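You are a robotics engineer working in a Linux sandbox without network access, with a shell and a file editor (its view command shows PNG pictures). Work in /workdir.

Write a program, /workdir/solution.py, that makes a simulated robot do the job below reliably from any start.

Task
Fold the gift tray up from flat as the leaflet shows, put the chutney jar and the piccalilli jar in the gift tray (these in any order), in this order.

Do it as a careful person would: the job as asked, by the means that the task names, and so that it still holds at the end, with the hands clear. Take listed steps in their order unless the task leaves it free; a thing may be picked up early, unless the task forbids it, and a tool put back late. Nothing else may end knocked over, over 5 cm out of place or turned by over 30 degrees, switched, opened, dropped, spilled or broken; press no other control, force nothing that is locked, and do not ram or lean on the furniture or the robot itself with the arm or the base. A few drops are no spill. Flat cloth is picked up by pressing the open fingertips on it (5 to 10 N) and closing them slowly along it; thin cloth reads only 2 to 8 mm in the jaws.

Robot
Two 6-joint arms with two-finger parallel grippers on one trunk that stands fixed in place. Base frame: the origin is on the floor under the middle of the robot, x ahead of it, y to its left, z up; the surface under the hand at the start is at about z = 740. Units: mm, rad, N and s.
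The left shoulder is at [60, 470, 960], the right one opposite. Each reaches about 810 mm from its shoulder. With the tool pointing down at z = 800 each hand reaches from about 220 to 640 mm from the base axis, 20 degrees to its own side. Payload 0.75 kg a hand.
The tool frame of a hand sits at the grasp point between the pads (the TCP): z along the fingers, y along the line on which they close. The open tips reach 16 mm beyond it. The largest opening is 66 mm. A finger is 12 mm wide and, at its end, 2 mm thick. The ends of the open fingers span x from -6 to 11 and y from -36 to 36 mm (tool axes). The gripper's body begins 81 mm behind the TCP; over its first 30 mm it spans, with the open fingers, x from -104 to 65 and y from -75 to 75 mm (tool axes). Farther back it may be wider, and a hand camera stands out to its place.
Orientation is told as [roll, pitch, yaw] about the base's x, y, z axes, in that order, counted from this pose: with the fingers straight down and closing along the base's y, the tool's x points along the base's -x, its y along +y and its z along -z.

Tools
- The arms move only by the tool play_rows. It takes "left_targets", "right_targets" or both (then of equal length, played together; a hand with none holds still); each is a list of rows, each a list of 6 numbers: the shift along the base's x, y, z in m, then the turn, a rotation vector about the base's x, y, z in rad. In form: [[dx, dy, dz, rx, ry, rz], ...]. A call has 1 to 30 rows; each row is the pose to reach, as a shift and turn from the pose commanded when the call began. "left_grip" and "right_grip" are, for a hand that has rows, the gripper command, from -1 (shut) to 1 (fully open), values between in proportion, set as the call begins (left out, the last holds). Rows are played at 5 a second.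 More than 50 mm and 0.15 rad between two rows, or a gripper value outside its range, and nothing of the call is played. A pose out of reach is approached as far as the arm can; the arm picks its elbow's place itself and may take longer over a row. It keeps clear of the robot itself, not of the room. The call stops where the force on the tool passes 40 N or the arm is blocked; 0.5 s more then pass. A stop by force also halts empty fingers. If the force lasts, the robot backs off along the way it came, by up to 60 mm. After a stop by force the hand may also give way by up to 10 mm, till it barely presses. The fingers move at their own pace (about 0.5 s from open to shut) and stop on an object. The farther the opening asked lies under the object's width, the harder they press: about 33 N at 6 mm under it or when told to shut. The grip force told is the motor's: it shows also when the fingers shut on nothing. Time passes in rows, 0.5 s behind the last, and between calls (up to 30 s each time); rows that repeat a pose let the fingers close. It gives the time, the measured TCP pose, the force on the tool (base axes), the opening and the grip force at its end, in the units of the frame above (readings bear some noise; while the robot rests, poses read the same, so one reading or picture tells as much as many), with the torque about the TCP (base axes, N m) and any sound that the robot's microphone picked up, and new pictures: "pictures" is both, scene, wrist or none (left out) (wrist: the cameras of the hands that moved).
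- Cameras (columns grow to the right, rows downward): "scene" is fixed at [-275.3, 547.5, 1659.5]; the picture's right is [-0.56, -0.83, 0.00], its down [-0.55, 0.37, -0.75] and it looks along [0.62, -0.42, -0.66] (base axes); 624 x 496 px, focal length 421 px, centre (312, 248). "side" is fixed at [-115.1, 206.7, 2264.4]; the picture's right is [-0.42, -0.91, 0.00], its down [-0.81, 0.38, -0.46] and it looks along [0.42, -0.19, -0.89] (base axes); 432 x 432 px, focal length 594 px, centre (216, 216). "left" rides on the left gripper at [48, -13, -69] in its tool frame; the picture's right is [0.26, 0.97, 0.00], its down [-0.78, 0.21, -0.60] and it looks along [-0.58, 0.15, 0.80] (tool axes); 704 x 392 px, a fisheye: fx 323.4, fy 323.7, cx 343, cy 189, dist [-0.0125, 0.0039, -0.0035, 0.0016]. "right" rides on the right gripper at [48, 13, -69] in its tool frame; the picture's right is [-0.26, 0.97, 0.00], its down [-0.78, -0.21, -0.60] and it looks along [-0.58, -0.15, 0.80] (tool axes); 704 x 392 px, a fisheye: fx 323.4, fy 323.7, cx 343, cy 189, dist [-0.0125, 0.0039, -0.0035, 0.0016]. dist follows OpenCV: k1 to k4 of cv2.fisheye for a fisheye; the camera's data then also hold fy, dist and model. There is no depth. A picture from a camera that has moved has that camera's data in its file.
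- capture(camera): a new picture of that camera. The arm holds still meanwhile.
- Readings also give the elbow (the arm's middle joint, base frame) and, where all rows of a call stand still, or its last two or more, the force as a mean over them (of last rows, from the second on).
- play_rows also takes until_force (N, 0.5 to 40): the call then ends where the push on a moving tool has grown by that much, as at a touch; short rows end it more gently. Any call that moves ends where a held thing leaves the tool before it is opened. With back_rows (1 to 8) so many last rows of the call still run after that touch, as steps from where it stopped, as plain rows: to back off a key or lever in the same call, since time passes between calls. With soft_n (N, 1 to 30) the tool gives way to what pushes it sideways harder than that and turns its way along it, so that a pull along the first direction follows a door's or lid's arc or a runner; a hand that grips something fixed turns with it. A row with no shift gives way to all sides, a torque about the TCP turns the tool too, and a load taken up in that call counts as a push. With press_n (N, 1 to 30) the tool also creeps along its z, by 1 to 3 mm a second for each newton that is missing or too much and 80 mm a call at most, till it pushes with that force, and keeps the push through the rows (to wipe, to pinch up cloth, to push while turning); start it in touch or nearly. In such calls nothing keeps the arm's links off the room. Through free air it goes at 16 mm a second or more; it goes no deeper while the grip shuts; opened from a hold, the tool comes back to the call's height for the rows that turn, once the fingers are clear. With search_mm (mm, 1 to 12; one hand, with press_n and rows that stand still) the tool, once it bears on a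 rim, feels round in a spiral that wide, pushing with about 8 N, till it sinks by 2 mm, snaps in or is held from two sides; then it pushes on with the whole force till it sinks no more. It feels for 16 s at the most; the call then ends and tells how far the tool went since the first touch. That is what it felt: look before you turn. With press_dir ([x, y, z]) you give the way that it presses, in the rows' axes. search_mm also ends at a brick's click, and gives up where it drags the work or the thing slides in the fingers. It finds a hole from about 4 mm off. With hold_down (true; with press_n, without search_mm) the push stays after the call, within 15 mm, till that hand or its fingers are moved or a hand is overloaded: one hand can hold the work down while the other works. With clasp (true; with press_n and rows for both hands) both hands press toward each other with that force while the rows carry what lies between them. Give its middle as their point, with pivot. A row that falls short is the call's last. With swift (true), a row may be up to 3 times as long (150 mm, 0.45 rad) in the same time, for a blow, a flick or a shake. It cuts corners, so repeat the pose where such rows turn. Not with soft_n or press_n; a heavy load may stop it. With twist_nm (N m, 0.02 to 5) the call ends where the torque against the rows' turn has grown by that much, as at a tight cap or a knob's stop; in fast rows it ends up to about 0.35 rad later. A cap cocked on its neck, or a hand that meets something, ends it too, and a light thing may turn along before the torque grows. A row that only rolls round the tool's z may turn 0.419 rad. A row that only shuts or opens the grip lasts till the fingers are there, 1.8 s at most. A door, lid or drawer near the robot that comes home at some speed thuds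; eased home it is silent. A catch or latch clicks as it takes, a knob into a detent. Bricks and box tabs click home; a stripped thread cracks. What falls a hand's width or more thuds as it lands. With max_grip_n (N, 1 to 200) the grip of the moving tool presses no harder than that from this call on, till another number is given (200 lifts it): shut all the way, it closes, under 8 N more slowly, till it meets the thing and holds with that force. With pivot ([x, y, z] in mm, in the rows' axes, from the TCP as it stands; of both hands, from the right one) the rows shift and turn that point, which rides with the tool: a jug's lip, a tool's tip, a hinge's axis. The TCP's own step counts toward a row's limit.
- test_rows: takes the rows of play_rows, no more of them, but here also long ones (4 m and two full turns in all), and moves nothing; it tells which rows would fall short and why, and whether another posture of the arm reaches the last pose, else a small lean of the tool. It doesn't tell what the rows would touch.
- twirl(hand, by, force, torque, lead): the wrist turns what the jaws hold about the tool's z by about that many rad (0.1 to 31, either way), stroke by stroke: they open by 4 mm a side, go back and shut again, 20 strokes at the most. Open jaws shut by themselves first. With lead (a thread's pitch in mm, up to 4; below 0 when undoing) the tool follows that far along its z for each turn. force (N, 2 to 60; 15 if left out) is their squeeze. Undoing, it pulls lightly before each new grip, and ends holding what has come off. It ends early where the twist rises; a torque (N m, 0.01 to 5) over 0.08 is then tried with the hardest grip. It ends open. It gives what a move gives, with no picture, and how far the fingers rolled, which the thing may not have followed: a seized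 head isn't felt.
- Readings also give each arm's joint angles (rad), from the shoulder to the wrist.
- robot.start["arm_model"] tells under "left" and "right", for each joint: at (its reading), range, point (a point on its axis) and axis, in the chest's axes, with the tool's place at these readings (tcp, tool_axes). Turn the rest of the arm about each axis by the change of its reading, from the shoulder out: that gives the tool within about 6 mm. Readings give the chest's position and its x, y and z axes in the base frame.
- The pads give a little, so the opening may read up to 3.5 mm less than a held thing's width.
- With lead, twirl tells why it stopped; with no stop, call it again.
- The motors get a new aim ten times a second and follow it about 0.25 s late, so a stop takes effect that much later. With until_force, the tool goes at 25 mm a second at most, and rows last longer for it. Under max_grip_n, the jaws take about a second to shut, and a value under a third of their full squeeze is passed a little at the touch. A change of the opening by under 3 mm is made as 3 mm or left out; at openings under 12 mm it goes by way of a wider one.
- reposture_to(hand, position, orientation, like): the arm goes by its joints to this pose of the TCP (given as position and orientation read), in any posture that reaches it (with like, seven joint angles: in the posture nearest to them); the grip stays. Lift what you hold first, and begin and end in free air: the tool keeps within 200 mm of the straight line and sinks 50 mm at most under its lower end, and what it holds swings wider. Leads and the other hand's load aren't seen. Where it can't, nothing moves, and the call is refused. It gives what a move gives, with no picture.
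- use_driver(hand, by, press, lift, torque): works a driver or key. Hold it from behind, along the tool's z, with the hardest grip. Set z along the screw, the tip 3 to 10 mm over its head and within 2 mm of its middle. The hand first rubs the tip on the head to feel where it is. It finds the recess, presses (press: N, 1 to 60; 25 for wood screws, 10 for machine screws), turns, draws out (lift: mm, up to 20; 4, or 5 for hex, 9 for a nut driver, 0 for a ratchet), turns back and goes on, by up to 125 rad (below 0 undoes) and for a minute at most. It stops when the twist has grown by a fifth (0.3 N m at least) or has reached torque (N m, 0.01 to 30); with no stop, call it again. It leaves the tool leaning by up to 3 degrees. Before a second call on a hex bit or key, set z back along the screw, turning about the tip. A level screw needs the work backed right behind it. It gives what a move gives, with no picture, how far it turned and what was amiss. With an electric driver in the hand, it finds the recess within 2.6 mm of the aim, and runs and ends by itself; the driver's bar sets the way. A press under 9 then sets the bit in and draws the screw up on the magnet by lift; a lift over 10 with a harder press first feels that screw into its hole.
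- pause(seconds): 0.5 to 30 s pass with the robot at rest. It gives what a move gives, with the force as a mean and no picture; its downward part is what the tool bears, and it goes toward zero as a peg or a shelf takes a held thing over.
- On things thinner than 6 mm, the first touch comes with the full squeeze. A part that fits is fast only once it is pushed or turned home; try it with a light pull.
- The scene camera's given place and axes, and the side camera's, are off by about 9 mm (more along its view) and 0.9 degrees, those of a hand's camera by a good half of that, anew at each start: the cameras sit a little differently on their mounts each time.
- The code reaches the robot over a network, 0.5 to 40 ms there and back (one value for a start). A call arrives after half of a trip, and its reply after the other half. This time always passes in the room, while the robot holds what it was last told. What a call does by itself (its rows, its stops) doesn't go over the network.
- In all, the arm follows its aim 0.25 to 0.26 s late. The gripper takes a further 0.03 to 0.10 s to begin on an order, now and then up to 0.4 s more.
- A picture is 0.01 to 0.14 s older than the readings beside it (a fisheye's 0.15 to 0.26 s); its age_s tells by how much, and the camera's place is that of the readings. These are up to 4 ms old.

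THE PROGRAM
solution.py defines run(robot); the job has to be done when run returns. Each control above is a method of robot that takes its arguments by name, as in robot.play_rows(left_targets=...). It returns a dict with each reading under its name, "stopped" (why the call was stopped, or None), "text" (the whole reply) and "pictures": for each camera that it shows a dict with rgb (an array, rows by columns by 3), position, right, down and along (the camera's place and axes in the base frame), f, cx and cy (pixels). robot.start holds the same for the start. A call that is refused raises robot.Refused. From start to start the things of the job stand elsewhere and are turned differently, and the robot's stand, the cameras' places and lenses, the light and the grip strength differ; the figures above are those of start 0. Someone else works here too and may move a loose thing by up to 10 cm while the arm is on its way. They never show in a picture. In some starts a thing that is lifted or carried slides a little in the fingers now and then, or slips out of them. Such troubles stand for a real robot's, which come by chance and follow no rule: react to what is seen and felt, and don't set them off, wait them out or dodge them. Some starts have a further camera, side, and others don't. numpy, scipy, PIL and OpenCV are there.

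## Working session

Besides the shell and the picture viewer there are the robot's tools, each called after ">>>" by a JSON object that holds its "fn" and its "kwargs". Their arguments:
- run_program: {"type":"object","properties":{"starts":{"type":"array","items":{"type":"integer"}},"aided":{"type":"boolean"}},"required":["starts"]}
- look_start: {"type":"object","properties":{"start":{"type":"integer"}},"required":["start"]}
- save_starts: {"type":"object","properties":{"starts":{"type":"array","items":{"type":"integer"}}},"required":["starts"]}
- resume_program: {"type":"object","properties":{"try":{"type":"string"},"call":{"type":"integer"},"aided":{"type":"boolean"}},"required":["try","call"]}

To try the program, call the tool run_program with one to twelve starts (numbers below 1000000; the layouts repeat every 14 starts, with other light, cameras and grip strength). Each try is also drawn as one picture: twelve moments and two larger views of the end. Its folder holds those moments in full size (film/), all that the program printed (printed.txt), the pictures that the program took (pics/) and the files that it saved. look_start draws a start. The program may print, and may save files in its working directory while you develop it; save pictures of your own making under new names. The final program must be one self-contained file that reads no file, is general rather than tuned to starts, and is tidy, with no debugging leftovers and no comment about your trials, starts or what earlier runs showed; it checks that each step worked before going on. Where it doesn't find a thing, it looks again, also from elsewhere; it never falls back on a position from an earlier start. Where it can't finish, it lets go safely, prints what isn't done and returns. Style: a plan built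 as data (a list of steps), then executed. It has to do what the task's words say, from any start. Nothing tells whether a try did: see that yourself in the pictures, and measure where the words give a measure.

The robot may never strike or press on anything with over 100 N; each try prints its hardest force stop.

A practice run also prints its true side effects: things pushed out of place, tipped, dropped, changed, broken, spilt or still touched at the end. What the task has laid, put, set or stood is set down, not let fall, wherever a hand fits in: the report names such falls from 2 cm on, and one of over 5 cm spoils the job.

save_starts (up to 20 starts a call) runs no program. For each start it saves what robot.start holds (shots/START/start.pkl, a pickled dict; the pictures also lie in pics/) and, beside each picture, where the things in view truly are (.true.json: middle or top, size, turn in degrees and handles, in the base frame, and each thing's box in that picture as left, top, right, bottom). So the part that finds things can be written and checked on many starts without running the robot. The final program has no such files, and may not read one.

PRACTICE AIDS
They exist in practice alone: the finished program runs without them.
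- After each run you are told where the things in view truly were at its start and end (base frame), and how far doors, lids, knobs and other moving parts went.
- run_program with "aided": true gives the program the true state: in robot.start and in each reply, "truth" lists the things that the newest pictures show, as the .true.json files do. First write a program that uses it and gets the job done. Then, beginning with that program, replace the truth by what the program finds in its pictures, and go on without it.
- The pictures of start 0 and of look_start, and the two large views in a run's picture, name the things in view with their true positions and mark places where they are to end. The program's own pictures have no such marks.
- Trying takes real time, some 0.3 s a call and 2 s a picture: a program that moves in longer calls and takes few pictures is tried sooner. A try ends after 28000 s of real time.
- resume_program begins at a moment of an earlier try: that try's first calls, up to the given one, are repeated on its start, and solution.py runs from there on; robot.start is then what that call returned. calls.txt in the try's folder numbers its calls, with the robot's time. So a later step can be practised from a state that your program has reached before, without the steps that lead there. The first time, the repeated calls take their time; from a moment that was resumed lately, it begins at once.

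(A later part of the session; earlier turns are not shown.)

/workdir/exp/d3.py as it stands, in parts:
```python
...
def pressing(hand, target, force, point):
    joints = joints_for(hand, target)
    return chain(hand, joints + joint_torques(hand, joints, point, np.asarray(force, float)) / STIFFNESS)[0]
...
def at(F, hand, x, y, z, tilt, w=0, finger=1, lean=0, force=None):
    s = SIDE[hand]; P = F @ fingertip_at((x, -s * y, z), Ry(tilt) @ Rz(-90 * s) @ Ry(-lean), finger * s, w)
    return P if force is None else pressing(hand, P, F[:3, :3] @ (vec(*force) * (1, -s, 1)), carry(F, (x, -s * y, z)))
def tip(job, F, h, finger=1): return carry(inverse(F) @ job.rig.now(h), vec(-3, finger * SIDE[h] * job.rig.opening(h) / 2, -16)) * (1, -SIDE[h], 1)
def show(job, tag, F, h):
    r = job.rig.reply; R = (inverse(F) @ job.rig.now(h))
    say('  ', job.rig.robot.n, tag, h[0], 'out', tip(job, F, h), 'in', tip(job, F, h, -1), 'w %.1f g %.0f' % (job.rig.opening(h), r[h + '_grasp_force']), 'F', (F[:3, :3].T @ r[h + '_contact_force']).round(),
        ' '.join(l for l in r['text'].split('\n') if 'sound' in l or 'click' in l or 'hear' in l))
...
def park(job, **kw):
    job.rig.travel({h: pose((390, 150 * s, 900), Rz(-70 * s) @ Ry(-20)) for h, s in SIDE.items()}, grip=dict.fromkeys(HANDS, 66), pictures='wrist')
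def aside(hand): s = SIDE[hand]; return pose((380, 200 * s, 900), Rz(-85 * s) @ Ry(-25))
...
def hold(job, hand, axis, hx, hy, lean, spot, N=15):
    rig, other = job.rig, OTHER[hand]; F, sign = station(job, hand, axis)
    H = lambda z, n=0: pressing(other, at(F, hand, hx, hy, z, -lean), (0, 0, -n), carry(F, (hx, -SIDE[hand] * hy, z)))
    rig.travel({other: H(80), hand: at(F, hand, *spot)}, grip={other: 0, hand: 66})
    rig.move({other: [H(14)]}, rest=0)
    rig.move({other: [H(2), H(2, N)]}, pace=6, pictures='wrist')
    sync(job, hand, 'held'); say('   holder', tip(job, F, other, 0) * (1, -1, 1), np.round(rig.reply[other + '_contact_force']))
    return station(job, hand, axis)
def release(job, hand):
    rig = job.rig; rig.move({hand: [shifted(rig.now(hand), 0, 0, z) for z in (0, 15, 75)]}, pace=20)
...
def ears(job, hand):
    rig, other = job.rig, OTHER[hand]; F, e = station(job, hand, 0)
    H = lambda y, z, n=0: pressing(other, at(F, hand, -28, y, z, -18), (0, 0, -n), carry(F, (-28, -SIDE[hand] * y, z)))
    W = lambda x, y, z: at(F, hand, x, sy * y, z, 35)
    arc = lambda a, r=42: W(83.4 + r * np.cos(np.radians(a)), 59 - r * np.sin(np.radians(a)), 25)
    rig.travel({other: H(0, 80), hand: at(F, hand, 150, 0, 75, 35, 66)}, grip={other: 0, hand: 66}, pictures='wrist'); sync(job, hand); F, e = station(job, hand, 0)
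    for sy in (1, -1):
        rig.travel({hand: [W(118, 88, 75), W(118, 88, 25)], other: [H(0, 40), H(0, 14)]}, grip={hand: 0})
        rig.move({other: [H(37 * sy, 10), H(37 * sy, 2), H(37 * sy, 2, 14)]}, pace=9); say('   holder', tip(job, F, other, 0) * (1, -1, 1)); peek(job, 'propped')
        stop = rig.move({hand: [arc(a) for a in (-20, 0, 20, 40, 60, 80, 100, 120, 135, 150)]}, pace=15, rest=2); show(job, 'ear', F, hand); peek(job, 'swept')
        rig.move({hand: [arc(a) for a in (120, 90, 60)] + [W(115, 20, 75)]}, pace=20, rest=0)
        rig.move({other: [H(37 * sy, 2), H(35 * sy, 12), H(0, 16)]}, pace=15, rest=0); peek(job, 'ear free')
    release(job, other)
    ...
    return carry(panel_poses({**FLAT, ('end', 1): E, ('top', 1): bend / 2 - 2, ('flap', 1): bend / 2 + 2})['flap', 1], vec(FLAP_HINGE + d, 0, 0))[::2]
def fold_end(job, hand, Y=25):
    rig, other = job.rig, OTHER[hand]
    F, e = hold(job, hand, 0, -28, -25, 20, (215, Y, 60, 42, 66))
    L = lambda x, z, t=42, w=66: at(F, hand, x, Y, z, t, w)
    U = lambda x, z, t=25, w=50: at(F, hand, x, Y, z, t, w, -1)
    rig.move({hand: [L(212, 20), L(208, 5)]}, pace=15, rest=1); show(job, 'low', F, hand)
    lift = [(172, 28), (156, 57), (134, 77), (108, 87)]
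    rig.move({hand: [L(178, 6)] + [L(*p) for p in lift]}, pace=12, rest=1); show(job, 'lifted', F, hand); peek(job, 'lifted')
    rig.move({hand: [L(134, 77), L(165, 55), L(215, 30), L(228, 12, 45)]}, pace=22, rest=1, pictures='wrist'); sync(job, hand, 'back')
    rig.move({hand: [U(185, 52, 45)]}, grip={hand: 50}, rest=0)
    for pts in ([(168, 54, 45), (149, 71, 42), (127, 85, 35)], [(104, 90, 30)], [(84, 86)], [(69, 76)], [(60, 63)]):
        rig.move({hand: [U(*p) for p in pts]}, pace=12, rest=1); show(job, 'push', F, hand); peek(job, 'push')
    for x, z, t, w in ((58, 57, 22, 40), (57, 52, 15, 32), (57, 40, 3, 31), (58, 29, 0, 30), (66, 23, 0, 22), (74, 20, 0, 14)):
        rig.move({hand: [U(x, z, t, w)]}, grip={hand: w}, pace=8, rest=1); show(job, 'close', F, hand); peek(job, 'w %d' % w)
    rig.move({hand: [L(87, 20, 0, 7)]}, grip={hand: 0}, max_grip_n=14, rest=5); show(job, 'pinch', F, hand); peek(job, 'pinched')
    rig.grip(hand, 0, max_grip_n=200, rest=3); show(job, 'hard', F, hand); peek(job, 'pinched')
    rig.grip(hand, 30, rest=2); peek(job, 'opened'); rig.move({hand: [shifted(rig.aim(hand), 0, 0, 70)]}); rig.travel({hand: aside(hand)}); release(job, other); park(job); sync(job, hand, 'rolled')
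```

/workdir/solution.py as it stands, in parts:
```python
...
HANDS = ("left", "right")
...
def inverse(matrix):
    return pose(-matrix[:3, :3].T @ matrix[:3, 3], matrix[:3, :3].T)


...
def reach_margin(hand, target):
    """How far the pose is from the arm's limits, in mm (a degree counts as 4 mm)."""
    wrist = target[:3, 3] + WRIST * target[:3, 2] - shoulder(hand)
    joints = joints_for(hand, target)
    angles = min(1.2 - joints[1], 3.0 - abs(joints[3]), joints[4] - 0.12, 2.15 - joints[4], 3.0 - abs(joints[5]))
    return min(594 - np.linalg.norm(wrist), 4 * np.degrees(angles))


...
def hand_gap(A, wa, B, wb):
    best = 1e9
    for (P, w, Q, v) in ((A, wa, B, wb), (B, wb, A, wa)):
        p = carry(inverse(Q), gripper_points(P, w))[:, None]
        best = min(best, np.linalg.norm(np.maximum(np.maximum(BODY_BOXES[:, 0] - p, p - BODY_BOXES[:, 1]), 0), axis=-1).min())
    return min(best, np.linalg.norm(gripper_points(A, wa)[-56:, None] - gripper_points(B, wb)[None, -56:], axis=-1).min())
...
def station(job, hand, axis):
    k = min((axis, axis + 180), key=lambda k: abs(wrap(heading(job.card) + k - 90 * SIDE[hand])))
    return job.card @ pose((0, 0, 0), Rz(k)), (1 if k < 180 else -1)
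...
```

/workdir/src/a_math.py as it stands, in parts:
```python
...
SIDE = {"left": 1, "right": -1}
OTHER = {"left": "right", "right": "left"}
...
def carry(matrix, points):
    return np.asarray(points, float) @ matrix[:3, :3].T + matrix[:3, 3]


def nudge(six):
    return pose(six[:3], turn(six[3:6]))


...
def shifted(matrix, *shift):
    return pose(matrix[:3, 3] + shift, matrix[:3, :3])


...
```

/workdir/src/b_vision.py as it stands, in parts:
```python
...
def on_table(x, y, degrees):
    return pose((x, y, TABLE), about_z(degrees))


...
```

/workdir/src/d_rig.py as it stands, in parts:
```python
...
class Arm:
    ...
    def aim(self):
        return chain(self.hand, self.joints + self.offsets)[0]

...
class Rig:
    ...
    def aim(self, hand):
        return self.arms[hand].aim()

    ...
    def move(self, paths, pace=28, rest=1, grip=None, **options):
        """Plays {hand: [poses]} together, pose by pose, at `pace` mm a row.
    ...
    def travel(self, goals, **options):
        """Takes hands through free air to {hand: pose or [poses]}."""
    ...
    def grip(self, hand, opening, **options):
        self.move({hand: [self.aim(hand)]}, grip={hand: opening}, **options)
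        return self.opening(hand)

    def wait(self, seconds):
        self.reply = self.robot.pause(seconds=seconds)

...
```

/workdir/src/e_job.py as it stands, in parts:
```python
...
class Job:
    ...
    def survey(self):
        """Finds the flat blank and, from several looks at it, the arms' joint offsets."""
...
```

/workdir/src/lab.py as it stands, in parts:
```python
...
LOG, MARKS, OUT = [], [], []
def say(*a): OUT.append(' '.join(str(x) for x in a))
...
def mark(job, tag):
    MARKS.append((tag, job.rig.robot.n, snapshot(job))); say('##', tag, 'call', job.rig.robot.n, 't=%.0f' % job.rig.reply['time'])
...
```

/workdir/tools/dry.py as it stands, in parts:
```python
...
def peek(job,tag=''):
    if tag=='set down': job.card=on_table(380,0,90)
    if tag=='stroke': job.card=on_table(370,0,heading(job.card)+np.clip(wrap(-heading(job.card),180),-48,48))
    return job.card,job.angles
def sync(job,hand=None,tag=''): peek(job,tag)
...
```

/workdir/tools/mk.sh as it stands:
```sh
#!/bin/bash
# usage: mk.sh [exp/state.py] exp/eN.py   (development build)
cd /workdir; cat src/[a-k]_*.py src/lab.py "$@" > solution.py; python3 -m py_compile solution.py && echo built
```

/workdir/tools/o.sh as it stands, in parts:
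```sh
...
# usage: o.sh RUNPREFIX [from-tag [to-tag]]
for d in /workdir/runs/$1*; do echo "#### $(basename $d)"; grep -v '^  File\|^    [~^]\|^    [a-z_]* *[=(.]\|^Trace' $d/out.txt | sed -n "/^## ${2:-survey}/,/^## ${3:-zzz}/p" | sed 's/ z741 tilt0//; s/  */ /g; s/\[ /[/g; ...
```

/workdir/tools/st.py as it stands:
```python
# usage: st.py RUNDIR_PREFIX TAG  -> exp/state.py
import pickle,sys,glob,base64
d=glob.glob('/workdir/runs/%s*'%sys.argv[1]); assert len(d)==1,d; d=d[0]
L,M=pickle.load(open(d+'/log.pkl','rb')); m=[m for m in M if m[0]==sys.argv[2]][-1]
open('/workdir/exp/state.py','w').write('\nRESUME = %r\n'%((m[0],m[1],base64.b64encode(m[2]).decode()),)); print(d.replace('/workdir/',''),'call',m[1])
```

```bash
cd /workdir
cat >> exp/d3.py <<'E'
def square(job, hand):
    rig = job.rig
    F, e = hold(job, hand, 0, -28, 0, 20, (120, 0, 85, 35, 66))
    W = lambda y, z: at(F, hand, 45, y, z, 35)
    for sy in (1, -1):
        rig.travel({hand: [W(85 * sy, 75), W(85 * sy, 42)]}, grip={hand: 0}, rest=0)
        rig.move({hand: [W(63 * sy, 42)]}, pace=10, rest=2); show(job, 'nudge', F, hand); peek(job, 'nudged')
        rig.move({hand: [W(75 * sy, 45), W(75 * sy, 75)]}, rest=0)
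    release(job, OTHER[hand]); peek(job, 'squared')
E
cat > exp/e16.py <<'E'
def experiment(job):
    if job.card is None: job.survey(); job.card = on_table(380, 0, 90)
    square(job, 'right'); mark(job, 'squared')
    for hand in ('right', 'left'):
        fold_end(job, hand); mark(job, 'rolled ' + hand)
E
tools/mk.sh exp/d3.py exp/e16.py; python3 tools/dry.py 380 0 90;  tools/mk.sh exp/state.py exp/d3.py exp/e16.py
```

```text
built
## squared call 12 t=26
## rolled right call 37 t=66
## rolled left call 62 t=107
built
```

>>> {"fn": "resume_program", "kwargs": {"try": "025_start9", "call": 170, "aided": true}}

```text
start 9: the program ran to its end; ended at 393 s after 103 calls; force stops 0; side effects: none; picture: runs/028_start9/film.png
truly, at the start (base frame, mm): gift tray middle [444.0, -152.0, 741.0], turned 81.0 degrees; chutney jar middle [536.0, 233.0, 762.0], turned 99.0 degrees; gift tray inside top [440.0, -152.0, 742.0], turned 81.0 degrees; piccalilli jar middle [327.0, -512.0, 762.0], turned -21.0 degrees; gift tray left inner wall middle [419.0, -319.0, 741.0], turned to -0.0 degrees (shut 90.0, open 0.0); gift tray left wall top middle [423.0, -291.0, 741.0], turned to -0.0 degrees (shut 90.0, open 0.0); gift tray left outer wall middle [427.0, -263.0, 741.0], turned to 0.0 degrees (shut 90.0, open 0.0); gift tray left back ear middle [348.0, -247.0, 741.0], turned to 0.0 degrees (shut 90.0, open 0.0); gift tray left front ear middle [507.0, -271.0, 741.0], turned to -0.0 degrees (shut 90.0, open 0.0); gift tray back wall middle [363.0, -140.0, 741.0], turned to -0.0 degrees (shut 90.0, open 0.0); gift tray front wall middle [526.0, -165.0, 741.0], turned to -0.0 degrees (shut 90.0, open 0.0); gift tray right outer wall middle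 [462.0, -42.0, 741.0], turned to 0.0 degrees (shut 90.0, open 0.0); gift tray right back ear middle [381.0, -34.0, 741.0], turned to -0.0 degrees (shut 90.0, open 0.0)
truly, at the end (base frame, mm): gift tray middle [384.0, -5.0, 741.0], turned 89.0 degrees; chutney jar middle [536.0, 233.0, 762.0], turned 99.0 degrees; gift tray inside top [380.0, -5.0, 742.0], turned 89.0 degrees; piccalilli jar middle [327.0, -512.0, 762.0], turned -21.0 degrees; gift tray left inner wall middle [383.0, -111.0, 796.0], turned to 72.6 degrees (shut 90.0, open 0.0); gift tray right inner wall middle [385.0, 91.0, 798.0], turned to 58.9 degrees (shut 90.0, open 0.0); gift tray right wall top middle [386.0, 114.0, 784.0], turned to 41.3 degrees (shut 90.0, open 0.0); gift tray left wall top middle [383.0, -130.0, 779.0], turned to 26.7 degrees (shut 90.0, open 0.0); gift tray left front ear middle [418.0, -93.0, 768.0], turned to 80.7 degrees (shut 90.0, open 0.0); gift tray right outer wall middle [385.0, 97.0, 761.0], turned to 50.4 degrees (shut 90.0, open 0.0); gift tray left outer wall middle [383.0, -110.0, 759.0], turned to 42.6 degrees (shut 90.0, open 0.0); gift tray right front ear middle [420.0, 81.0, 768.0], turned to 81.9 degrees (shut 90.0, open 0.0); gift tray left back ear middle [348.0, -93.0, 768.0], turned to 79.3 degrees (shut 90.0, open 0.0); gift tray right back ear middle [350.0, 82.0, 768.0], turned to 82.6 degrees (shut 90.0, open 0.0); gift tray front wall middle [443.0, -6.0, 767.0], turned to 83.3 degrees (shut 90.0, open 0.0); gift tray back wall middle [325.0, -5.0, 767.0], turned to 83.0 degrees (shut 90.0, open 0.0)
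truly, parts that move: gift tray left inner wall turns from 90 (shut) to 0 (open) degrees: -0 at the start, -0 to 128.6 on the way, 72.6 at the end; gift tray left wall top turns from 90 (shut) to 0 (open) degrees: -0 at the start, -0 to 53.5 on the way, 26.7 at the end; gift tray left outer wall turns from 90 (shut) to 0 (open) degrees: 0 at the start, 0 to 91.4 on the way, 42.6 at the end; gift tray left back ear turns from 90 (shut) to 0 (open) degrees: 0 at the start, 0 to 95.8 on the way, 79.3 at the end; gift tray left front ear turns from 90 (shut) to 0 (open) degrees: -0 at the start, -0 to 97.2 on the way, 80.7 at the end; gift tray back wall turns from 90 (shut) to 0 (open) degrees: -0 at the start, -0 to 91.9 on the way, 83 at the end; gift tray front wall turns from 90 (shut) to 0 (open) degrees: -0 at the start, -0 to 91.9 on the way, 83.3 at the end; gift tray right outer wall turns from 90 (shut) to 0 (open) degrees: 0 at the start, 0 to 91.1 on the way, 50.4 at the end
```

```bash
cd /workdir; cat runs/028_start9/out.txt | sed 's/z741 tilt0 //' | grep -v "push\b.* out\|fit" | cut -c1-150
```

```text
   T 174 held [383.7  -0. ] 90 e--=81 e-+=78 e+-=79 e++=82 F-=15 F+=14 W-=78 W+=78
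   holder [-31.4  -2.    1.9] [ 2. -6. 19.]
   177 nudge r out [48.  64.1 38.4] in [48.  64.1 38.4] w 0.0 g 22 F [-6.  9. -4.] 
   T 178 nudged [383.7  -0. ] 90 e--=81 e-+=78 e+-=79 e++=82 F-=15 F+=14 W-=92 W+=78
   181 nudge r out [ 44.4 -67.3  43.2] in [ 44.4 -67.3  43.2] w 0.0 g 22 F [ 9. -8.  7.] 
   T 182 nudged [383.7   1. ] 90 e--=81 e-+=78 e+-=79 e++=82 F-=15 F+=14 W-=88 W+=92
   T 185 squared [381.7   3. ] 90 e--=81 e-+=78 e+-=79 e++=82 F-=15 F+=14 W-=88 W+=88
## squared call 185 t=306
   T 189 held [381.7   3. ] 90 e--=81 e-+=78 e+-=79 e++=82 F-=15 F+=14 W-=88 W+=88
   holder [-32.4 -26.6   1.7] [ 5. -7. 18.]
   191 low r out [207.6  23.9   6.3] in [158.3  24.7  50.4] w 66.1 g 0 F [ 3. -4.  4.] 
   192 lifted r out [108.8  24.2  85.9] in [ 59.3  25.1 129.6] w 66.1 g 0 F [ 5. -4.  2.] 
   T 193 lifted [381.7   3. ] 90 e--=84 e-+=83 e+-=79 e++=82 E-=59 F-=31 F+=14 T-=9 W-=84 W+=82
   T 195 back [381.7   3. ] 90 e--=81 e-+=78 e+-=79 e++=82 E-=26 F-=17 F+=14 W-=84 W+=82
   T 198 push [381.7   3. ] 90 e--=82 e-+=80 e+-=79 e++=82 E-=52 F-=23 F+=14 T-=5 W-=83 W+=80
   T 200 push [381.7   3. ] 90 e--=84 e-+=83 e+-=79 e++=82 E-=63 F-=30 F+=14 T-=8 W-=82 W+=80
   T 202 push [381.7   3. ] 90 e--=87 e-+=87 e+-=79 e++=82 E-=77 F-=31 F+=14 T-=8 W-=82 W+=80
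   T 204 push [381.7   3. ] 90 e--=90 e-+=90 e+-=79 e++=82 E-=90 F-=31 F+=14 T-=9 W-=82 W+=80
   T 206 push [381.7   3. ] 90 e--=91 e-+=91 e+-=79 e++=82 E-=91 F-=55 F+=14 T-=23 W-=82 W+=80
   207 close r out [96.4 24.6 42. ] in [59.4 24.9 56.8] w 39.9 g 0 F [ 5. -6.  4.] 
   T 208 w 40 [381.7   3. ] 90 e--=97 e-+=96 e+-=79 e++=82 E-=91 F-=65 F+=14 T-=27 W-=82 W+=80
   209 close r out [89.9 25.  43.9] in [58.8 25.3 52.1] w 32.2 g 0 F [ 5. -6.  2.] 
   T 210 w 32 [381.7   3. ] 90 e--=91 e-+=91 e+-=79 e++=82 E-=91 F-=76 F+=14 T-=27 W-=82 W+=80
   211 close r out [88.9 24.3 37.7] in [57.1 24.6 39.2] w 31.8 g 1 F [ 7. -6.  2.] 
   T 212 w 31 [381.7   3. ] 90 e--=90 e-+=90 e+-=79 e++=82 E-=90 F-=101 F+=14 T-=25 W-=82 W+=80
   213 close r out [87.2 24.3 28. ] in [58.2 24.3 27.9] w 29.0 g 0 F [ 7. -5.  2.] 
   T 214 w 30 [381.7   3. ] 90 e--=89 e-+=89 e+-=79 e++=82 E-=89 F-=117 F+=14 T-=23 W-=82 W+=80
   215 close r out [86.2 24.6 20.1] in [66.3 24.6 20. ] w 19.9 g 1 F [-4.  3.  3.] 
   T 216 w 22 [381.7   4. ] 90 e--=90 e-+=90 e+-=79 e++=82 E-=90 F-=129 F+=14 T-=29 W-=82 W+=81
  !! stop 217 stopped in row 2 (right hand): the held thing left the tool; the commanded pose is now the measured one
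   217 close r out [88.  22.9 20.4] in [74.4 22.8 20.2] w 13.6 g 1 F [-1.  0.  0.] 
   T 218 w 14 [381.7   3. ] 90 e--=90 e-+=90 e+-=79 e++=82 E-=90 F-=124 F+=14 T-=45 W-=82 W+=81
  !! hands 7 mm apart in call 219
   219 pinch r out [84.9 25.3 20.2] in [79.7 25.3 20.1] w 5.2 g 16 F [-7.  7. -1.] 
   T 220 pinched [382.7   4. ] 90 e--=90 e-+=90 e+-=79 e++=82 E-=90 F-=126 F+=14 T-=53 W-=82 W+=82
  !! hands 7 mm apart in call 221
   221 hard r out [85.2 25.  20.3] in [80.3 25.  20.3] w 4.9 g 29 F [-8.  8. -0.] 
   T 222 pinched [382.7   4. ] 90 e--=90 e-+=90 e+-=79 e++=82 E-=90 F-=126 F+=14 T-=54 W-=82 W+=82
  !! hands 7 mm apart in call 223
   T 224 opened [383.7  -4. ] 89 e--=89 e-+=89 e+-=79 e++=82 E-=89 F-=110 F+=14 T-=38 W-=82 W+=82
   T 229 rolled [384.7  -3. ] 90 e--=81 e-+=81 e+-=79 e++=82 E-=51 F-=73 F+=14 T-=27 W-=82 W+=82
## rolled right call 229 t=349
   T 233 held [384.7  -4. ] 90 e--=81 e-+=79 e+-=79 e++=82 E-=42 F-=88 F+=14 T-=30 W-=82 W+=82
   holder [-30.9 -27.1   1.9] [ 3.  7. 19.]
   235 low l out [206.9  24.1   6.1] in [158.3  24.5  50.8] w 66.1 g 0 F [2. 3. 2.] 
   236 lifted l out [108.4  27.   85.5] in [ 59.6  27.3 130.1] w 66.1 g 0 F [5. 4. 2.] 
   T 237 lifted [384.7  -4. ] 90 e--=81 e-+=79 e+-=84 e++=84 E-=42 E+=64 F-=88 F+=26 T-=30 T+=8 W-=81 W+=82
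   T 239 back [384.7  -4. ] 90 e--=81 e-+=79 e+-=79 e++=83 E-=42 E+=28 F-=88 F+=16 T-=30 W-=81 W+=82
   T 242 push [384.7  -5. ] 90 e--=81 e-+=79 e+-=82 e++=83 E-=42 E+=56 F-=88 F+=21 T-=30 T+=4 W-=81 W+=82
   T 244 push [384.7  -5. ] 90 e--=81 e-+=79 e+-=85 e++=85 E-=42 E+=69 F-=88 F+=24 T-=30 T+=6 W-=81 W+=82
   T 246 push [384.7  -5. ] 90 e--=81 e-+=79 e+-=88 e++=88 E-=42 E+=82 F-=88 F+=25 T-=30 T+=6 W-=81 W+=82
   T 248 push [384.7  -5. ] 90 e--=81 e-+=79 e+-=90 e++=90 E-=42 E+=90 F-=88 F+=32 T-=30 T+=12 W-=81 W+=82
   T 250 push [384.7  -5. ] 90 e--=81 e-+=79 e+-=93 e++=93 E-=42 E+=91 F-=88 F+=40 T-=30 T+=38 W-=81 W+=82
   251 close l out [95.2 28.  40.8] in [58.4 28.2 56.1] w 39.9 g 0 F [5. 5. 3.] 
   T 252 w 40 [384.7  -5. ] 90 e--=81 e-+=79 e+-=94 e++=95 E-=42 E+=91 F-=88 F+=41 T-=30 T+=50 W-=81 W+=82
   253 close l out [87.5 27.6 43. ] in [56.9 27.8 51.5] w 31.8 g 0 F [3. 2. 2.] 
   T 254 w 32 [384.7  -5. ] 90 e--=81 e-+=79 e+-=94 e++=95 E-=42 E+=91 F-=88 F+=42 T-=30 T+=58 W-=81 W+=82
   255 close l out [88.1 27.6 38.5] in [56.3 27.7 40.5] w 31.8 g 0 F [5. 5. 2.] 
   T 256 w 31 [384.7  -5. ] 90 e--=81 e-+=79 e+-=95 e++=95 E-=42 E+=91 F-=88 F+=44 T-=30 T+=74 W-=82 W+=82
   257 close l out [88.3 28.7 29.3] in [59.3 28.7 29.6] w 29.0 g 1 F [6. 5. 3.] 
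   T 258 w 30 [384.7  -5. ] 90 e--=81 e-+=78 e+-=94 e++=94 E-=42 E+=91 F-=88 F+=63 T-=30 T+=75 W-=82 W+=82
   259 close l out [89.2 27.1 18.9] in [66.8 27.1 19.2] w 22.4 g 1 F [-1. -2.  0.] 
   T 260 w 22 [384.7  -6. ] 89 e--=81 e-+=79 e+-=89 e++=89 E-=42 E+=89 F-=88 F+=83 T-=30 T+=75 W-=83 W+=83
   261 close l out [88.1 26.7 18.6] in [75.2 26.7 18.6] w 12.9 g 0 F [-2. -1. -2.] 
   T 262 w 14 [384.7  -6. ] 89 e--=81 e-+=79 e+-=89 e++=89 E-=42 E+=89 F-=88 F+=95 T-=30 T+=76 W-=83 W+=83
   263 pinch l out [87.2 27.  18.4] in [81.6 27.  18.3] w 5.6 g 15 F [-2. -2. -0.] 
   T 264 pinched [384.7  -6. ] 89 e--=81 e-+=79 e+-=90 e++=90 E-=42 E+=90 F-=88 F+=107 T-=30 T+=73 W-=83 W+=83
   265 hard l out [87.  26.8 18.4] in [81.8 26.8 18.3] w 5.2 g 29 F [-3. -1.  0.] 
   T 266 pinched [384.7  -6. ] 89 e--=81 e-+=79 e+-=90 e++=90 E-=42 E+=90 F-=88 F+=107 T-=30 T+=73 W-=83 W+=83
   T 268 opened [384.7  -6. ] 89 e--=81 e-+=79 e+-=89 e++=89 E-=42 E+=89 F-=88 F+=97 T-=30 T+=66 W-=83 W+=83
   T 273 rolled [383.7  -7. ] 89 e--=81 e-+=79 e+-=82 e++=83 E-=43 E+=50 F-=73 F+=59 T-=27 T+=41 W-=83 W+=83
## rolled left call 273 t=393
```

```bash
cd /workdir
python3 - <<'E'
s=open('/workdir/exp/d3.py').read()
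a=s.index("    for pts in ([(168"); b=s.index("def square")
s=s[:a]+'''    rig.move({hand: [U(*p) for p in ((168, 54, 45), (149, 71, 42), (127, 85, 35), (104, 90, 30), (84, 86), (69, 76), (60, 63))]}, pace=12, rest=0); peek(job, 'push')
    for x, z, t, w in ((60, 58, 25, 40), (67, 58, 35, 28), (73, 57, 38, 20), (73, 48, 20, 17), (73, 38, 3, 16), (74, 28, 0, 15)):
        for _ in range(2):
            if not rig.move({hand: [U(x, z, t, w)]}, grip={hand: w}, pace=8, rest=1): break
        show(job, 'close', F, hand); peek(job, 'w %d' % w)
    rig.move({hand: [L(87, 28, 0, 7)]}, grip={hand: 0}, max_grip_n=12, rest=5); show(job, 'pinch', F, hand); peek(job, 'pinched'); mark(job, 'pinch ' + hand)
    if not heard(job):
        rig.move({hand: [at(F, hand, 87, Y, 20, 0, 7, force=(0, 0, -15))]}, pace=5, rest=2); show(job, 'slide', F, hand); peek(job, 'slid')
    if not heard(job):
        rig.move({hand: [L(87, 20, 0, 7)]}, grip={hand: 0}, max_grip_n=5, rest=2)
        P = lambda x, z, t, n=0: pressing(other, at(F, hand, x, -25, z, -t), (0, 0, -n), carry(F, (x, SIDE[hand] * 25, z)))
        rig.move({other: [P(-28, 60, 20)]}); rig.travel({other: [P(20, 70, 58), P(88, 66, 58)]})
        for n in (8, 16, 24):
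            rig.move({other: [P(88, 56, 58, n)]}, pace=6, rest=2); say('   presser', tip(job, F, other, 0), np.round(rig.reply[other + '_contact_force'])); show(job, 'top', F, hand); peek(job, 'top %d' % n)
            if heard(job): break
        rig.move({other: [P(88, 66, 58), P(20, 75, 58)]}); rig.travel({other: aside(other)})
    rig.grip(hand, 30, rest=2, max_grip_n=200); peek(job, 'opened'); rig.move({hand: [shifted(rig.aim(hand), 0, 0, 70)]}); rig.travel({hand: aside(hand)}); release(job, other); park(job); sync(job, hand, 'rolled')
def heard(job, back=8):
    return any('click' in e['r'].get('text', '') for e in LOG[-back:])
'''+s[b:]
s=s.replace("def fold_end(job, hand, Y=25)","def fold_end(job, hand, Y=32)")
open('/workdir/exp/d3.py','w').write(s)
E
sed -i "/square/d" exp/e16.py
tools/mk.sh exp/d3.py exp/e16.py; python3 tools/dry.py 380 0 90;  tools/mk.sh exp/state.py exp/d3.py exp/e16.py
```

```text
built
## pinch right call 17 t=34
  !! hands 0 mm apart in call 21
  !! hands 0 mm apart in call 22
  !! hands 10 mm apart in call 23
  !! hands 0 mm apart in call 25
## rolled right call 31 t=63
## pinch left call 46 t=89
  !! hands 0 mm apart in call 50
  !! hands 0 mm apart in call 51
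  !! hands 10 mm apart in call 52
  !! hands 0 mm apart in call 54
## rolled left call 60 t=118
built
```

```bash
cd /workdir; cat > /tmp/g.py <<'E'
exec(open('/workdir/solution.py').read())
class J: card=on_table(380,0,90)
for hand in HANDS:
    F,e=station(J,hand,0); other=OTHER[hand]
    for Y,y in ((35,-25),(-35,25),(38,-30),(-38,30)):
        W=at(F,hand,87,Y,20,0,7)
        print(hand,Y,y,[(t,[round(hand_gap(W,7,at(F,hand,88,y,z,-t),0)) for z in (66,56)],round(reach_margin(other,at(F,hand,88,y,56,-t)))) for t in (45,55,62,70)],round(reach_margin(hand,W)), carry(inverse(F)@W,(-44,0,76)))
E
python3 /tmp/g.py
```

```text
left 35 -25 [(45, [0, 0], 89), (55, [0, 0], 86), (62, [1, 1], 80), (70, [4, 9], 69)] 67 [ 83.5   6.  112. ]
left -35 25 [(45, [0, 0], 60), (55, [0, 0], 66), (62, [0, 0], 61), (70, [0, 1], 51)] 112 [ 83.5  76.  112. ]
left 38 -30 [(45, [0, 0], 86), (55, [0, 0], 88), (62, [1, 1], 82), (70, [4, 9], 71)] 65 [ 83.5   3.  112. ]
left -38 30 [(45, [0, 0], 56), (55, [0, 0], 64), (62, [0, 0], 59), (70, [0, 1], 49)] 114 [ 83.5  79.  112. ]
right 35 -25 [(45, [0, 0], 89), (55, [0, 0], 86), (62, [1, 1], 80), (70, [4, 9], 69)] 67 [ 83.5  -6.  112. ]
right -35 25 [(45, [0, 0], 60), (55, [0, 0], 66), (62, [0, 0], 61), (70, [0, 1], 51)] 112 [ 83.5 -76.  112. ]
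right 38 -30 [(45, [0, 0], 86), (55, [0, 0], 88), (62, [1, 1], 82), (70, [4, 9], 71)] 65 [ 83.5  -3.  112. ]
right -38 30 [(45, [0, 0], 56), (55, [0, 0], 64), (62, [0, 0], 59), (70, [0, 1], 49)] 114 [ 83.5 -79.  112. ]
```

```bash
cd /workdir; python3 - <<'E'
s=open('/workdir/exp/d3.py').read()
a=s.index("    if not heard(job):\n        rig.move({hand: [L(87, 20, 0, 7)]}"); b=s.index("    rig.grip(hand, 30, rest=2, max_grip_n=200)")
s=s[:a]+s[b:]
open('/workdir/exp/d3.py','w').write(s)
E
tools/mk.sh exp/d3.py exp/e16.py; python3 tools/dry.py 380 0 90;  tools/mk.sh exp/state.py exp/d3.py exp/e16.py
```

```text
built
## pinch right call 17 t=34
## rolled right call 23 t=47
## pinch left call 38 t=74
## rolled left call 44 t=87
built
```

>>> {"fn": "resume_program", "kwargs": {"try": "025_start9", "call": 170, "aided": true}}

```text
start 9: the program ran to its end; ended at 373 s after 73 calls; force stops 0; side effects: none; picture: runs/029_start9/film.png
truly, at the start (base frame, mm): gift tray middle [444.0, -152.0, 741.0], turned 81.0 degrees; chutney jar middle [536.0, 233.0, 762.0], turned 99.0 degrees; gift tray inside top [440.0, -152.0, 742.0], turned 81.0 degrees; piccalilli jar middle [327.0, -512.0, 762.0], turned -21.0 degrees; gift tray left inner wall middle [419.0, -319.0, 741.0], turned to -0.0 degrees (shut 90.0, open 0.0); gift tray left wall top middle [423.0, -291.0, 741.0], turned to -0.0 degrees (shut 90.0, open 0.0); gift tray left outer wall middle [427.0, -263.0, 741.0], turned to 0.0 degrees (shut 90.0, open 0.0); gift tray left back ear middle [348.0, -247.0, 741.0], turned to 0.0 degrees (shut 90.0, open 0.0); gift tray left front ear middle [507.0, -271.0, 741.0], turned to -0.0 degrees (shut 90.0, open 0.0); gift tray back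 wall middle [363.0, -140.0, 741.0], turned to -0.0 degrees (shut 90.0, open 0.0); gift tray front wall middle [526.0, -165.0, 741.0], turned to -0.0 degrees (shut 90.0, open 0.0); gift tray right outer wall middle [462.0, -42.0, 741.0], turned to 0.0 degrees (shut 90.0, open 0.0); gift tray right back ear middle [381.0, -34.0, 741.0], turned to -0.0 degrees (shut 90.0, open 0.0)
truly, at the end (base frame, mm): gift tray middle [379.0, -12.0, 741.0], turned 87.0 degrees; chutney jar middle [536.0, 233.0, 762.0], turned 99.0 degrees; gift tray inside top [375.0, -12.0, 742.0], turned 87.0 degrees; piccalilli jar middle [327.0, -512.0, 762.0], turned -21.0 degrees; gift tray left inner wall middle [375.0, -118.0, 798.0], turned to 70.7 degrees (shut 90.0, open 0.0); gift tray left wall top middle [374.0, -137.0, 779.0], turned to 24.2 degrees (shut 90.0, open 0.0); gift tray right inner wall middle [387.0, 150.0, 762.0], turned to 15.7 degrees (shut 90.0, open 0.0); gift tray left front ear middle [409.0, -100.0, 767.0], turned to 83.5 degrees (shut 90.0, open 0.0); gift tray left outer wall middle [375.0, -117.0, 759.0], turned to 43.3 degrees (shut 90.0, open 0.0); gift tray left back ear middle [340.0, -99.0, 769.0], turned to 78.2 degrees (shut 90.0, open 0.0); gift tray right back ear middle [346.0, 83.0, 768.0], turned to 65.2 degrees (shut 90.0, open 0.0); gift tray right wall top middle [386.0, 128.0, 746.0], turned to 16.4 degrees (shut 90.0, open 0.0); gift tray right front ear middle [417.0, 74.0, 767.0], turned to 79.3 degrees (shut 90.0, open 0.0); gift tray right outer wall middle [385.0, 100.0, 743.0], turned to 4.5 degrees (shut 90.0, open 0.0); gift tray front wall middle [437.0, -15.0, 767.0], turned to 86.8 degrees (shut 90.0, open 0.0); gift tray back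 wall middle [320.0, -9.0, 767.0], turned to 81.5 degrees (shut 90.0, open 0.0)
truly, parts that move: gift tray left inner wall turns from 90 (shut) to 0 (open) degrees: -0 at the start, -0 to 123.4 on the way, 70.7 at the end; gift tray left wall top turns from 90 (shut) to 0 (open) degrees: -0 at the start, -0 to 48.5 on the way, 24.2 at the end; gift tray left outer wall turns from 90 (shut) to 0 (open) degrees: 0 at the start, 0 to 91.2 on the way, 43.3 at the end; gift tray left back ear turns from 90 (shut) to 0 (open) degrees: 0 at the start, 0 to 93.9 on the way, 78.2 at the end; gift tray left front ear turns from 90 (shut) to 0 (open) degrees: -0 at the start, -0 to 93.9 on the way, 83.5 at the end; gift tray back wall turns from 90 (shut) to 0 (open) degrees: -0 at the start, -0 to 81.6 on the way, 81.5 at the end; gift tray front wall turns from 90 (shut) to 0 (open) degrees: -0 at the start, -0 to 91.8 on the way, 86.8 at the end; gift tray right outer wall turns from 90 (shut) to 0 (open) degrees: 0 at the start, 0 to 4.5 on the way, 4.5 at the end
```

```bash
cd /workdir; cat runs/029_start9/out.txt | sed 's/z741 tilt0 //' | grep -v "push\b.* out\|fit\|low\|lifted" | cut -c1-190
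```

```text
   T 174 held [383.7  -0. ] 90 e--=81 e-+=78 e+-=79 e++=82 F-=15 F+=14 W-=78 W+=78
   holder [-31.4 -26.4   1.6] [ 6. -9. 20.]
   T 180 back [383.7   1. ] 90 e--=81 e-+=78 e+-=79 e++=82 E-=25 F-=17 F+=14 W-=78 W+=78
   T 183 push [383.7   1. ] 90 e--=92 e-+=92 e+-=79 e++=82 E-=91 F-=49 F+=14 T-=26 W-=78 W+=78
   184 close r out [97.  31.8 40.5] in [60.4 32.1 57.1] w 40.2 g 0 F [ 6. -5.  3.] 
   T 185 w 40 [382.7   1. ] 90 e--=92 e-+=92 e+-=79 e++=82 E-=91 F-=61 F+=14 T-=30 W-=78 W+=78
   186 close r out [90.8 31.6 40.7] in [67.4 32.  56.6] w 28.3 g 0 F [-4.  6. -1.] 
   T 187 w 28 [382.7   1. ] 90 e--=88 e-+=88 e+-=79 e++=82 E-=83 F-=69 F+=14 T-=31 W-=78 W+=78
   188 close r out [89.  31.7 43.3] in [73.9 31.8 54.7] w 18.9 g 3 F [-2.  3. -3.] 
   T 189 w 20 [382.7   1. ] 90 e--=88 e-+=88 e+-=79 e++=82 E-=86 F-=80 F+=14 T-=28 W-=78 W+=78
  !! stop 190 stopped in row 3 (right hand): the held thing left the tool; the commanded pose is now the measured one
   191 close r out [84.8 32.9 46.6] in [69.7 32.9 52.3] w 16.1 g 1 F [ 5. -7.  3.] 
   T 192 w 17 [383.7   1. ] 90 e--=94 e-+=94 e+-=79 e++=82 E-=91 F-=87 F+=14 T-=28 W-=78 W+=78
   193 close r out [86.3 34.1 42.1] in [70.3 34.2 43.1] w 16.1 g 0 F [ 6. -5.  4.] 
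   T 194 w 16 [383.7   1. ] 90 e--=89 e-+=89 e+-=79 e++=82 E-=89 F-=111 F+=14 T-=30 W-=78 W+=78
   195 close r out [84.3 35.3 40.9] in [70.3 35.2 41.1] w 14.0 g 6 F [ 8. -8. 13.] 
   T 196 w 15 [383.7   2. ] 90 e--=92 e-+=92 e+-=79 e++=82 E-=91 F-=116 F+=14 T-=31 W-=79 W+=79
   197 pinch r out [85.3 35.1 40.5] in [72.4 35.  40.7] w 12.9 g 10 F [-2.  0.  4.] 
   T 198 pinched [383.7   1. ] 90 e--=90 e-+=90 e+-=79 e++=82 E-=90 F-=119 F+=14 T-=32 W-=79 W+=79
## pinch right call 198 t=316
   199 slide r out [92.2 34.1 14.9] in [81.4 34.2 14.9] w 10.8 g 8 F [-1.  2. 14.] 
   T 200 slid [383.7  -5. ] 90 e--=90 e-+=90 e+-=79 e++=82 E-=90 F-=123 F+=14 T-=48 W-=80 W+=80
   T 202 opened [383.8 -11. ] 89 e--=89 e-+=89 e+-=79 e++=78 E-=89 F-=112 F+=14 T-=41 W-=81 W+=81
   T 207 rolled [380.8 -11. ] 88 e--=81 e-+=80 e+-=79 e++=64 E-=51 F-=71 F+=14 T-=24 W-=81 W+=81
## rolled right call 207 t=330
   T 211 held [379.8 -12. ] 87 e--=81 e-+=78 e+-=79 e++=64 E-=41 F-=90 F+=14 T-=28 W-=81 W+=82
   holder [-29.9 -26.1   2. ] [ 7.  9. 18.]
   T 217 back [379.8 -12. ] 87 e--=81 e-+=79 e+-=79 e++=65 E-=41 E+=4 F-=90 F+=15 T-=28 T+=15 W-=81 W+=81
   T 220 push [379.8 -13. ] 87 e--=81 e-+=79 e+-=79 e++=65 E-=41 E+=4 F-=90 F+=16 T-=28 T+=16 W-=81 W+=82
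   221 close l out [97.2 31.  40. ] in [61.1 30.9 56.9] w 39.9 g 0 F [3. 4. 2.] 
   T 222 w 40 [379.8 -13. ] 87 e--=81 e-+=79 e+-=79 e++=65 E-=41 E+=4 F-=90 F+=16 T-=28 T+=16 W-=81 W+=82
   223 close l out [91.7 31.3 38. ] in [68.7 31.7 53.9] w 28.0 g 0 F [-4. -6. -4.] 
   T 224 w 28 [379.8 -13. ] 87 e--=81 e-+=79 e+-=79 e++=65 E-=41 E+=4 F-=90 F+=16 T-=28 T+=16 W-=81 W+=82
   225 close l out [89.8 31.6 40.7] in [74.1 31.8 52.9] w 19.9 g 0 F [-3. -6. -3.] 
   T 226 w 20 [379.8 -13. ] 87 e--=81 e-+=79 e+-=81 e++=65 E-=41 E+=4 F-=90 F+=16 T-=28 T+=16 W-=81 W+=82
   227 close l out [90.7 31.7 40.3] in [74.6 31.7 46.2] w 17.1 g 0 F [5. 6. 2.] 
   T 228 w 17 [379.8 -13. ] 87 e--=81 e-+=79 e+-=81 e++=65 E-=41 E+=4 F-=90 F+=16 T-=28 T+=16 W-=81 W+=82
   229 close l out [91.  32.3 35.8] in [74.  32.3 36.8] w 17.1 g 0 F [6. 5. 1.] 
   T 230 w 16 [379.8 -13. ] 87 e--=81 e-+=79 e+-=80 e++=65 E-=41 E+=4 F-=90 F+=16 T-=28 T+=16 W-=81 W+=82
   231 close l out [89.5 32.5 26.8] in [75.5 32.4 26.8] w 14.0 g 0 F [6. 5. 1.] 
   T 232 w 15 [379.8 -13. ] 87 e--=81 e-+=79 e+-=83 e++=65 E-=41 E+=4 F-=90 F+=16 T-=28 T+=16 W-=81 W+=82
   233 pinch l out [85.3 31.5 26.9] in [84.3 31.4 26.9] w 1.0 g 25 F [ 1. -0. -1.] 
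   T 234 pinched [379.8 -13. ] 87 e--=81 e-+=79 e+-=90 e++=65 E-=41 E+=4 F-=90 F+=16 T-=28 T+=16 W-=81 W+=82
## pinch left call 234 t=359
   235 slide l out [85.8 26.9 11.7] in [84.4 26.9 11.7] w 1.4 g 10 F [-2.  1. 14.] 
   T 236 slid [379.8 -13. ] 87 e--=88 e-+=79 e+-=89 e++=65 E-=41 E+=4 F-=90 F+=16 T-=28 T+=16 W-=92 W+=82
   T 238 opened [379.8 -13. ] 87 e--=84 e-+=79 e+-=79 e++=65 E-=41 F-=90 F+=16 T-=28 T+=16 W-=87 W+=82
   T 243 rolled [378.8 -14. ] 87 e--=84 e-+=78 e+-=79 e++=65 E-=43 E+=4 F-=71 F+=16 T-=24 T+=16 W-=87 W+=82
## rolled left call 243 t=373
```

```bash
cd /workdir
python3 - <<'E'
s=open('/workdir/exp/d3.py').read()
s=s.replace("((60, 58, 25, 40), (67, 58, 35, 28), (73, 57, 38, 20), (73, 48, 20, 17), (73, 38, 3, 16), (74, 28, 0, 15))","((59, 57, 22, 40), (58, 52, 15, 32), (58, 40, 3, 31), (59, 28, 0, 30), (66, 21, 0, 22), (74, 19, 0, 14))")
s=s.replace("L(87, 28, 0, 7)]}, grip={hand: 0}, max_grip_n=12","L(87, 19, 0, 7)]}, grip={hand: 0}, max_grip_n=14")
a=s.index("    if not heard(job):"); b=s.index("    rig.grip(hand, 30, rest=2, max_grip_n=200)")
s=s[:a]+"    rig.grip(hand, 0, max_grip_n=200, rest=3); show(job, 'hard', F, hand); peek(job, 'pinched')\n"+s[b:]
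s=s.replace("rig.grip(hand, 30, rest=2, max_grip_n=200)","rig.grip(hand, 20, rest=2, max_grip_n=200)")
s=s.replace("show(job, 'ear', F, hand); peek(job, 'swept')","show(job, 'ear', F, hand); peek(job, 'swept'); rig.wait(10 if sy > 0 else 5)")
s=s.replace("def fold_end(job, hand, Y=32)","def fold_end(job, hand, Y=28)")
open('/workdir/exp/d3.py','w').write(s)
E
cat > exp/e16.py <<'E'
def experiment(job):
    if job.card is None: job.survey(); job.card = on_table(380, 0, 90)
    for hand in ('right', 'left'): ears(job, hand)
    square(job, 'left'); mark(job, 'squared')
    for hand in ('right', 'left'):
        fold_end(job, hand); mark(job, 'rolled ' + hand)
E
tools/mk.sh exp/d3.py exp/e16.py; python3 tools/dry.py 380 0 90; python3 tools/st.py 023_start9 flaps; tools/mk.sh exp/state.py exp/d3.py exp/e16.py
```

```text
built
## squared call 40 t=109
## pinch right call 55 t=134
## rolled right call 61 t=146
## pinch left call 76 t=172
## rolled left call 82 t=184
runs/023_start9 call 130
built
```

>>> {"fn": "resume_program", "kwargs": {"try": "023_start9", "call": 130, "aided": true}}

```text
start 9: the program ran to its end; ended at 414 s after 130 calls; force stops 0; side effects: none; picture: runs/030_start9/film.png
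truly, at the start (base frame, mm): gift tray middle [444.0, -152.0, 741.0], turned 81.0 degrees; chutney jar middle [536.0, 233.0, 762.0], turned 99.0 degrees; gift tray inside top [440.0, -152.0, 742.0], turned 81.0 degrees; piccalilli jar middle [327.0, -512.0, 762.0], turned -21.0 degrees; gift tray left inner wall middle [419.0, -319.0, 741.0], turned to -0.0 degrees (shut 90.0, open 0.0); gift tray left wall top middle [423.0, -291.0, 741.0], turned to -0.0 degrees (shut 90.0, open 0.0); gift tray left outer wall middle [427.0, -263.0, 741.0], turned to 0.0 degrees (shut 90.0, open 0.0); gift tray left back ear middle [348.0, -247.0, 741.0], turned to 0.0 degrees (shut 90.0, open 0.0); gift tray left front ear middle [507.0, -271.0, 741.0], turned to -0.0 degrees (shut 90.0, open 0.0); gift tray back wall middle [363.0, -140.0, 741.0], turned to -0.0 degrees (shut 90.0, open 0.0); gift tray front wall middle [526.0, -165.0, 741.0], turned to -0.0 degrees (shut 90.0, open 0.0); gift tray right outer wall middle [462.0, -42.0, 741.0], turned to 0.0 degrees (shut 90.0, open 0.0); gift tray right back ear middle [381.0, -34.0, 741.0], turned to -0.0 degrees (shut 90.0, open 0.0)
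truly, at the end (base frame, mm): gift tray middle [380.0, 0.0, 741.0], turned 90.0 degrees; chutney jar middle [536.0, 233.0, 762.0], turned 99.0 degrees; gift tray inside top [376.0, 0.0, 742.0], turned 90.0 degrees; piccalilli jar middle [327.0, -512.0, 762.0], turned -21.0 degrees; gift tray left inner wall middle [380.0, -102.0, 793.0], turned to 57.5 degrees (shut 90.0, open 0.0); gift tray right wall top middle [381.0, 118.0, 784.0], turned to 54.4 degrees (shut 90.0, open 0.0); gift tray right inner wall middle [381.0, 93.0, 793.0], turned to 58.5 degrees (shut 90.0, open 0.0); gift tray left wall top middle [380.0, -125.0, 778.0], turned to 51.5 degrees (shut 90.0, open 0.0); gift tray right outer wall middle [381.0, 102.0, 761.0], turned to 51.1 degrees (shut 90.0, open 0.0); gift tray right front ear middle [413.0, 84.0, 767.0], turned to 89.1 degrees (shut 90.0, open 0.0); gift tray left outer wall middle [380.0, -105.0, 758.0], turned to 41.4 degrees (shut 90.0, open 0.0); gift tray left front ear middle [413.0, -84.0, 767.0], turned to 88.9 degrees (shut 90.0, open 0.0); gift tray right back ear middle [348.0, 84.0, 767.0], turned to 89.2 degrees (shut 90.0, open 0.0); gift tray left back ear middle [347.0, -84.0, 767.0], turned to 87.2 degrees (shut 90.0, open 0.0); gift tray front wall middle [438.0, 0.0, 767.0], turned to 87.2 degrees (shut 90.0, open 0.0); gift tray back wall middle [323.0, 0.0, 767.0], turned to 87.2 degrees (shut 90.0, open 0.0)
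truly, parts that move: gift tray left inner wall turns from 90 (shut) to 0 (open) degrees: -0 at the start, -0 to 107.9 on the way, 57.5 at the end; gift tray left wall top turns from 90 (shut) to 0 (open) degrees: -0 at the start, -0 to 96.6 on the way, 51.5 at the end; gift tray left outer wall turns from 90 (shut) to 0 (open) degrees: 0 at the start, 0 to 90.5 on the way, 41.4 at the end; gift tray left back ear turns from 90 (shut) to 0 (open) degrees: 0 at the start, -7.8 to 149.9 on the way, 87.2 at the end; gift tray left front ear turns from 90 (shut) to 0 (open) degrees: -0 at the start, -8.1 to 158.7 on the way, 88.9 at the end; gift tray back wall turns from 90 (shut) to 0 (open) degrees: -0 at the start, -0 to 91.8 on the way, 87.2 at the end; gift tray front wall turns from 90 (shut) to 0 (open) degrees: -0 at the start, -0 to 91.8 on the way, 87.2 at the end; gift tray right outer wall turns from 90 (shut) to 0 (open) degrees: 0 at the start, 0 to 90.6 on the way, 51.1 at the end
```

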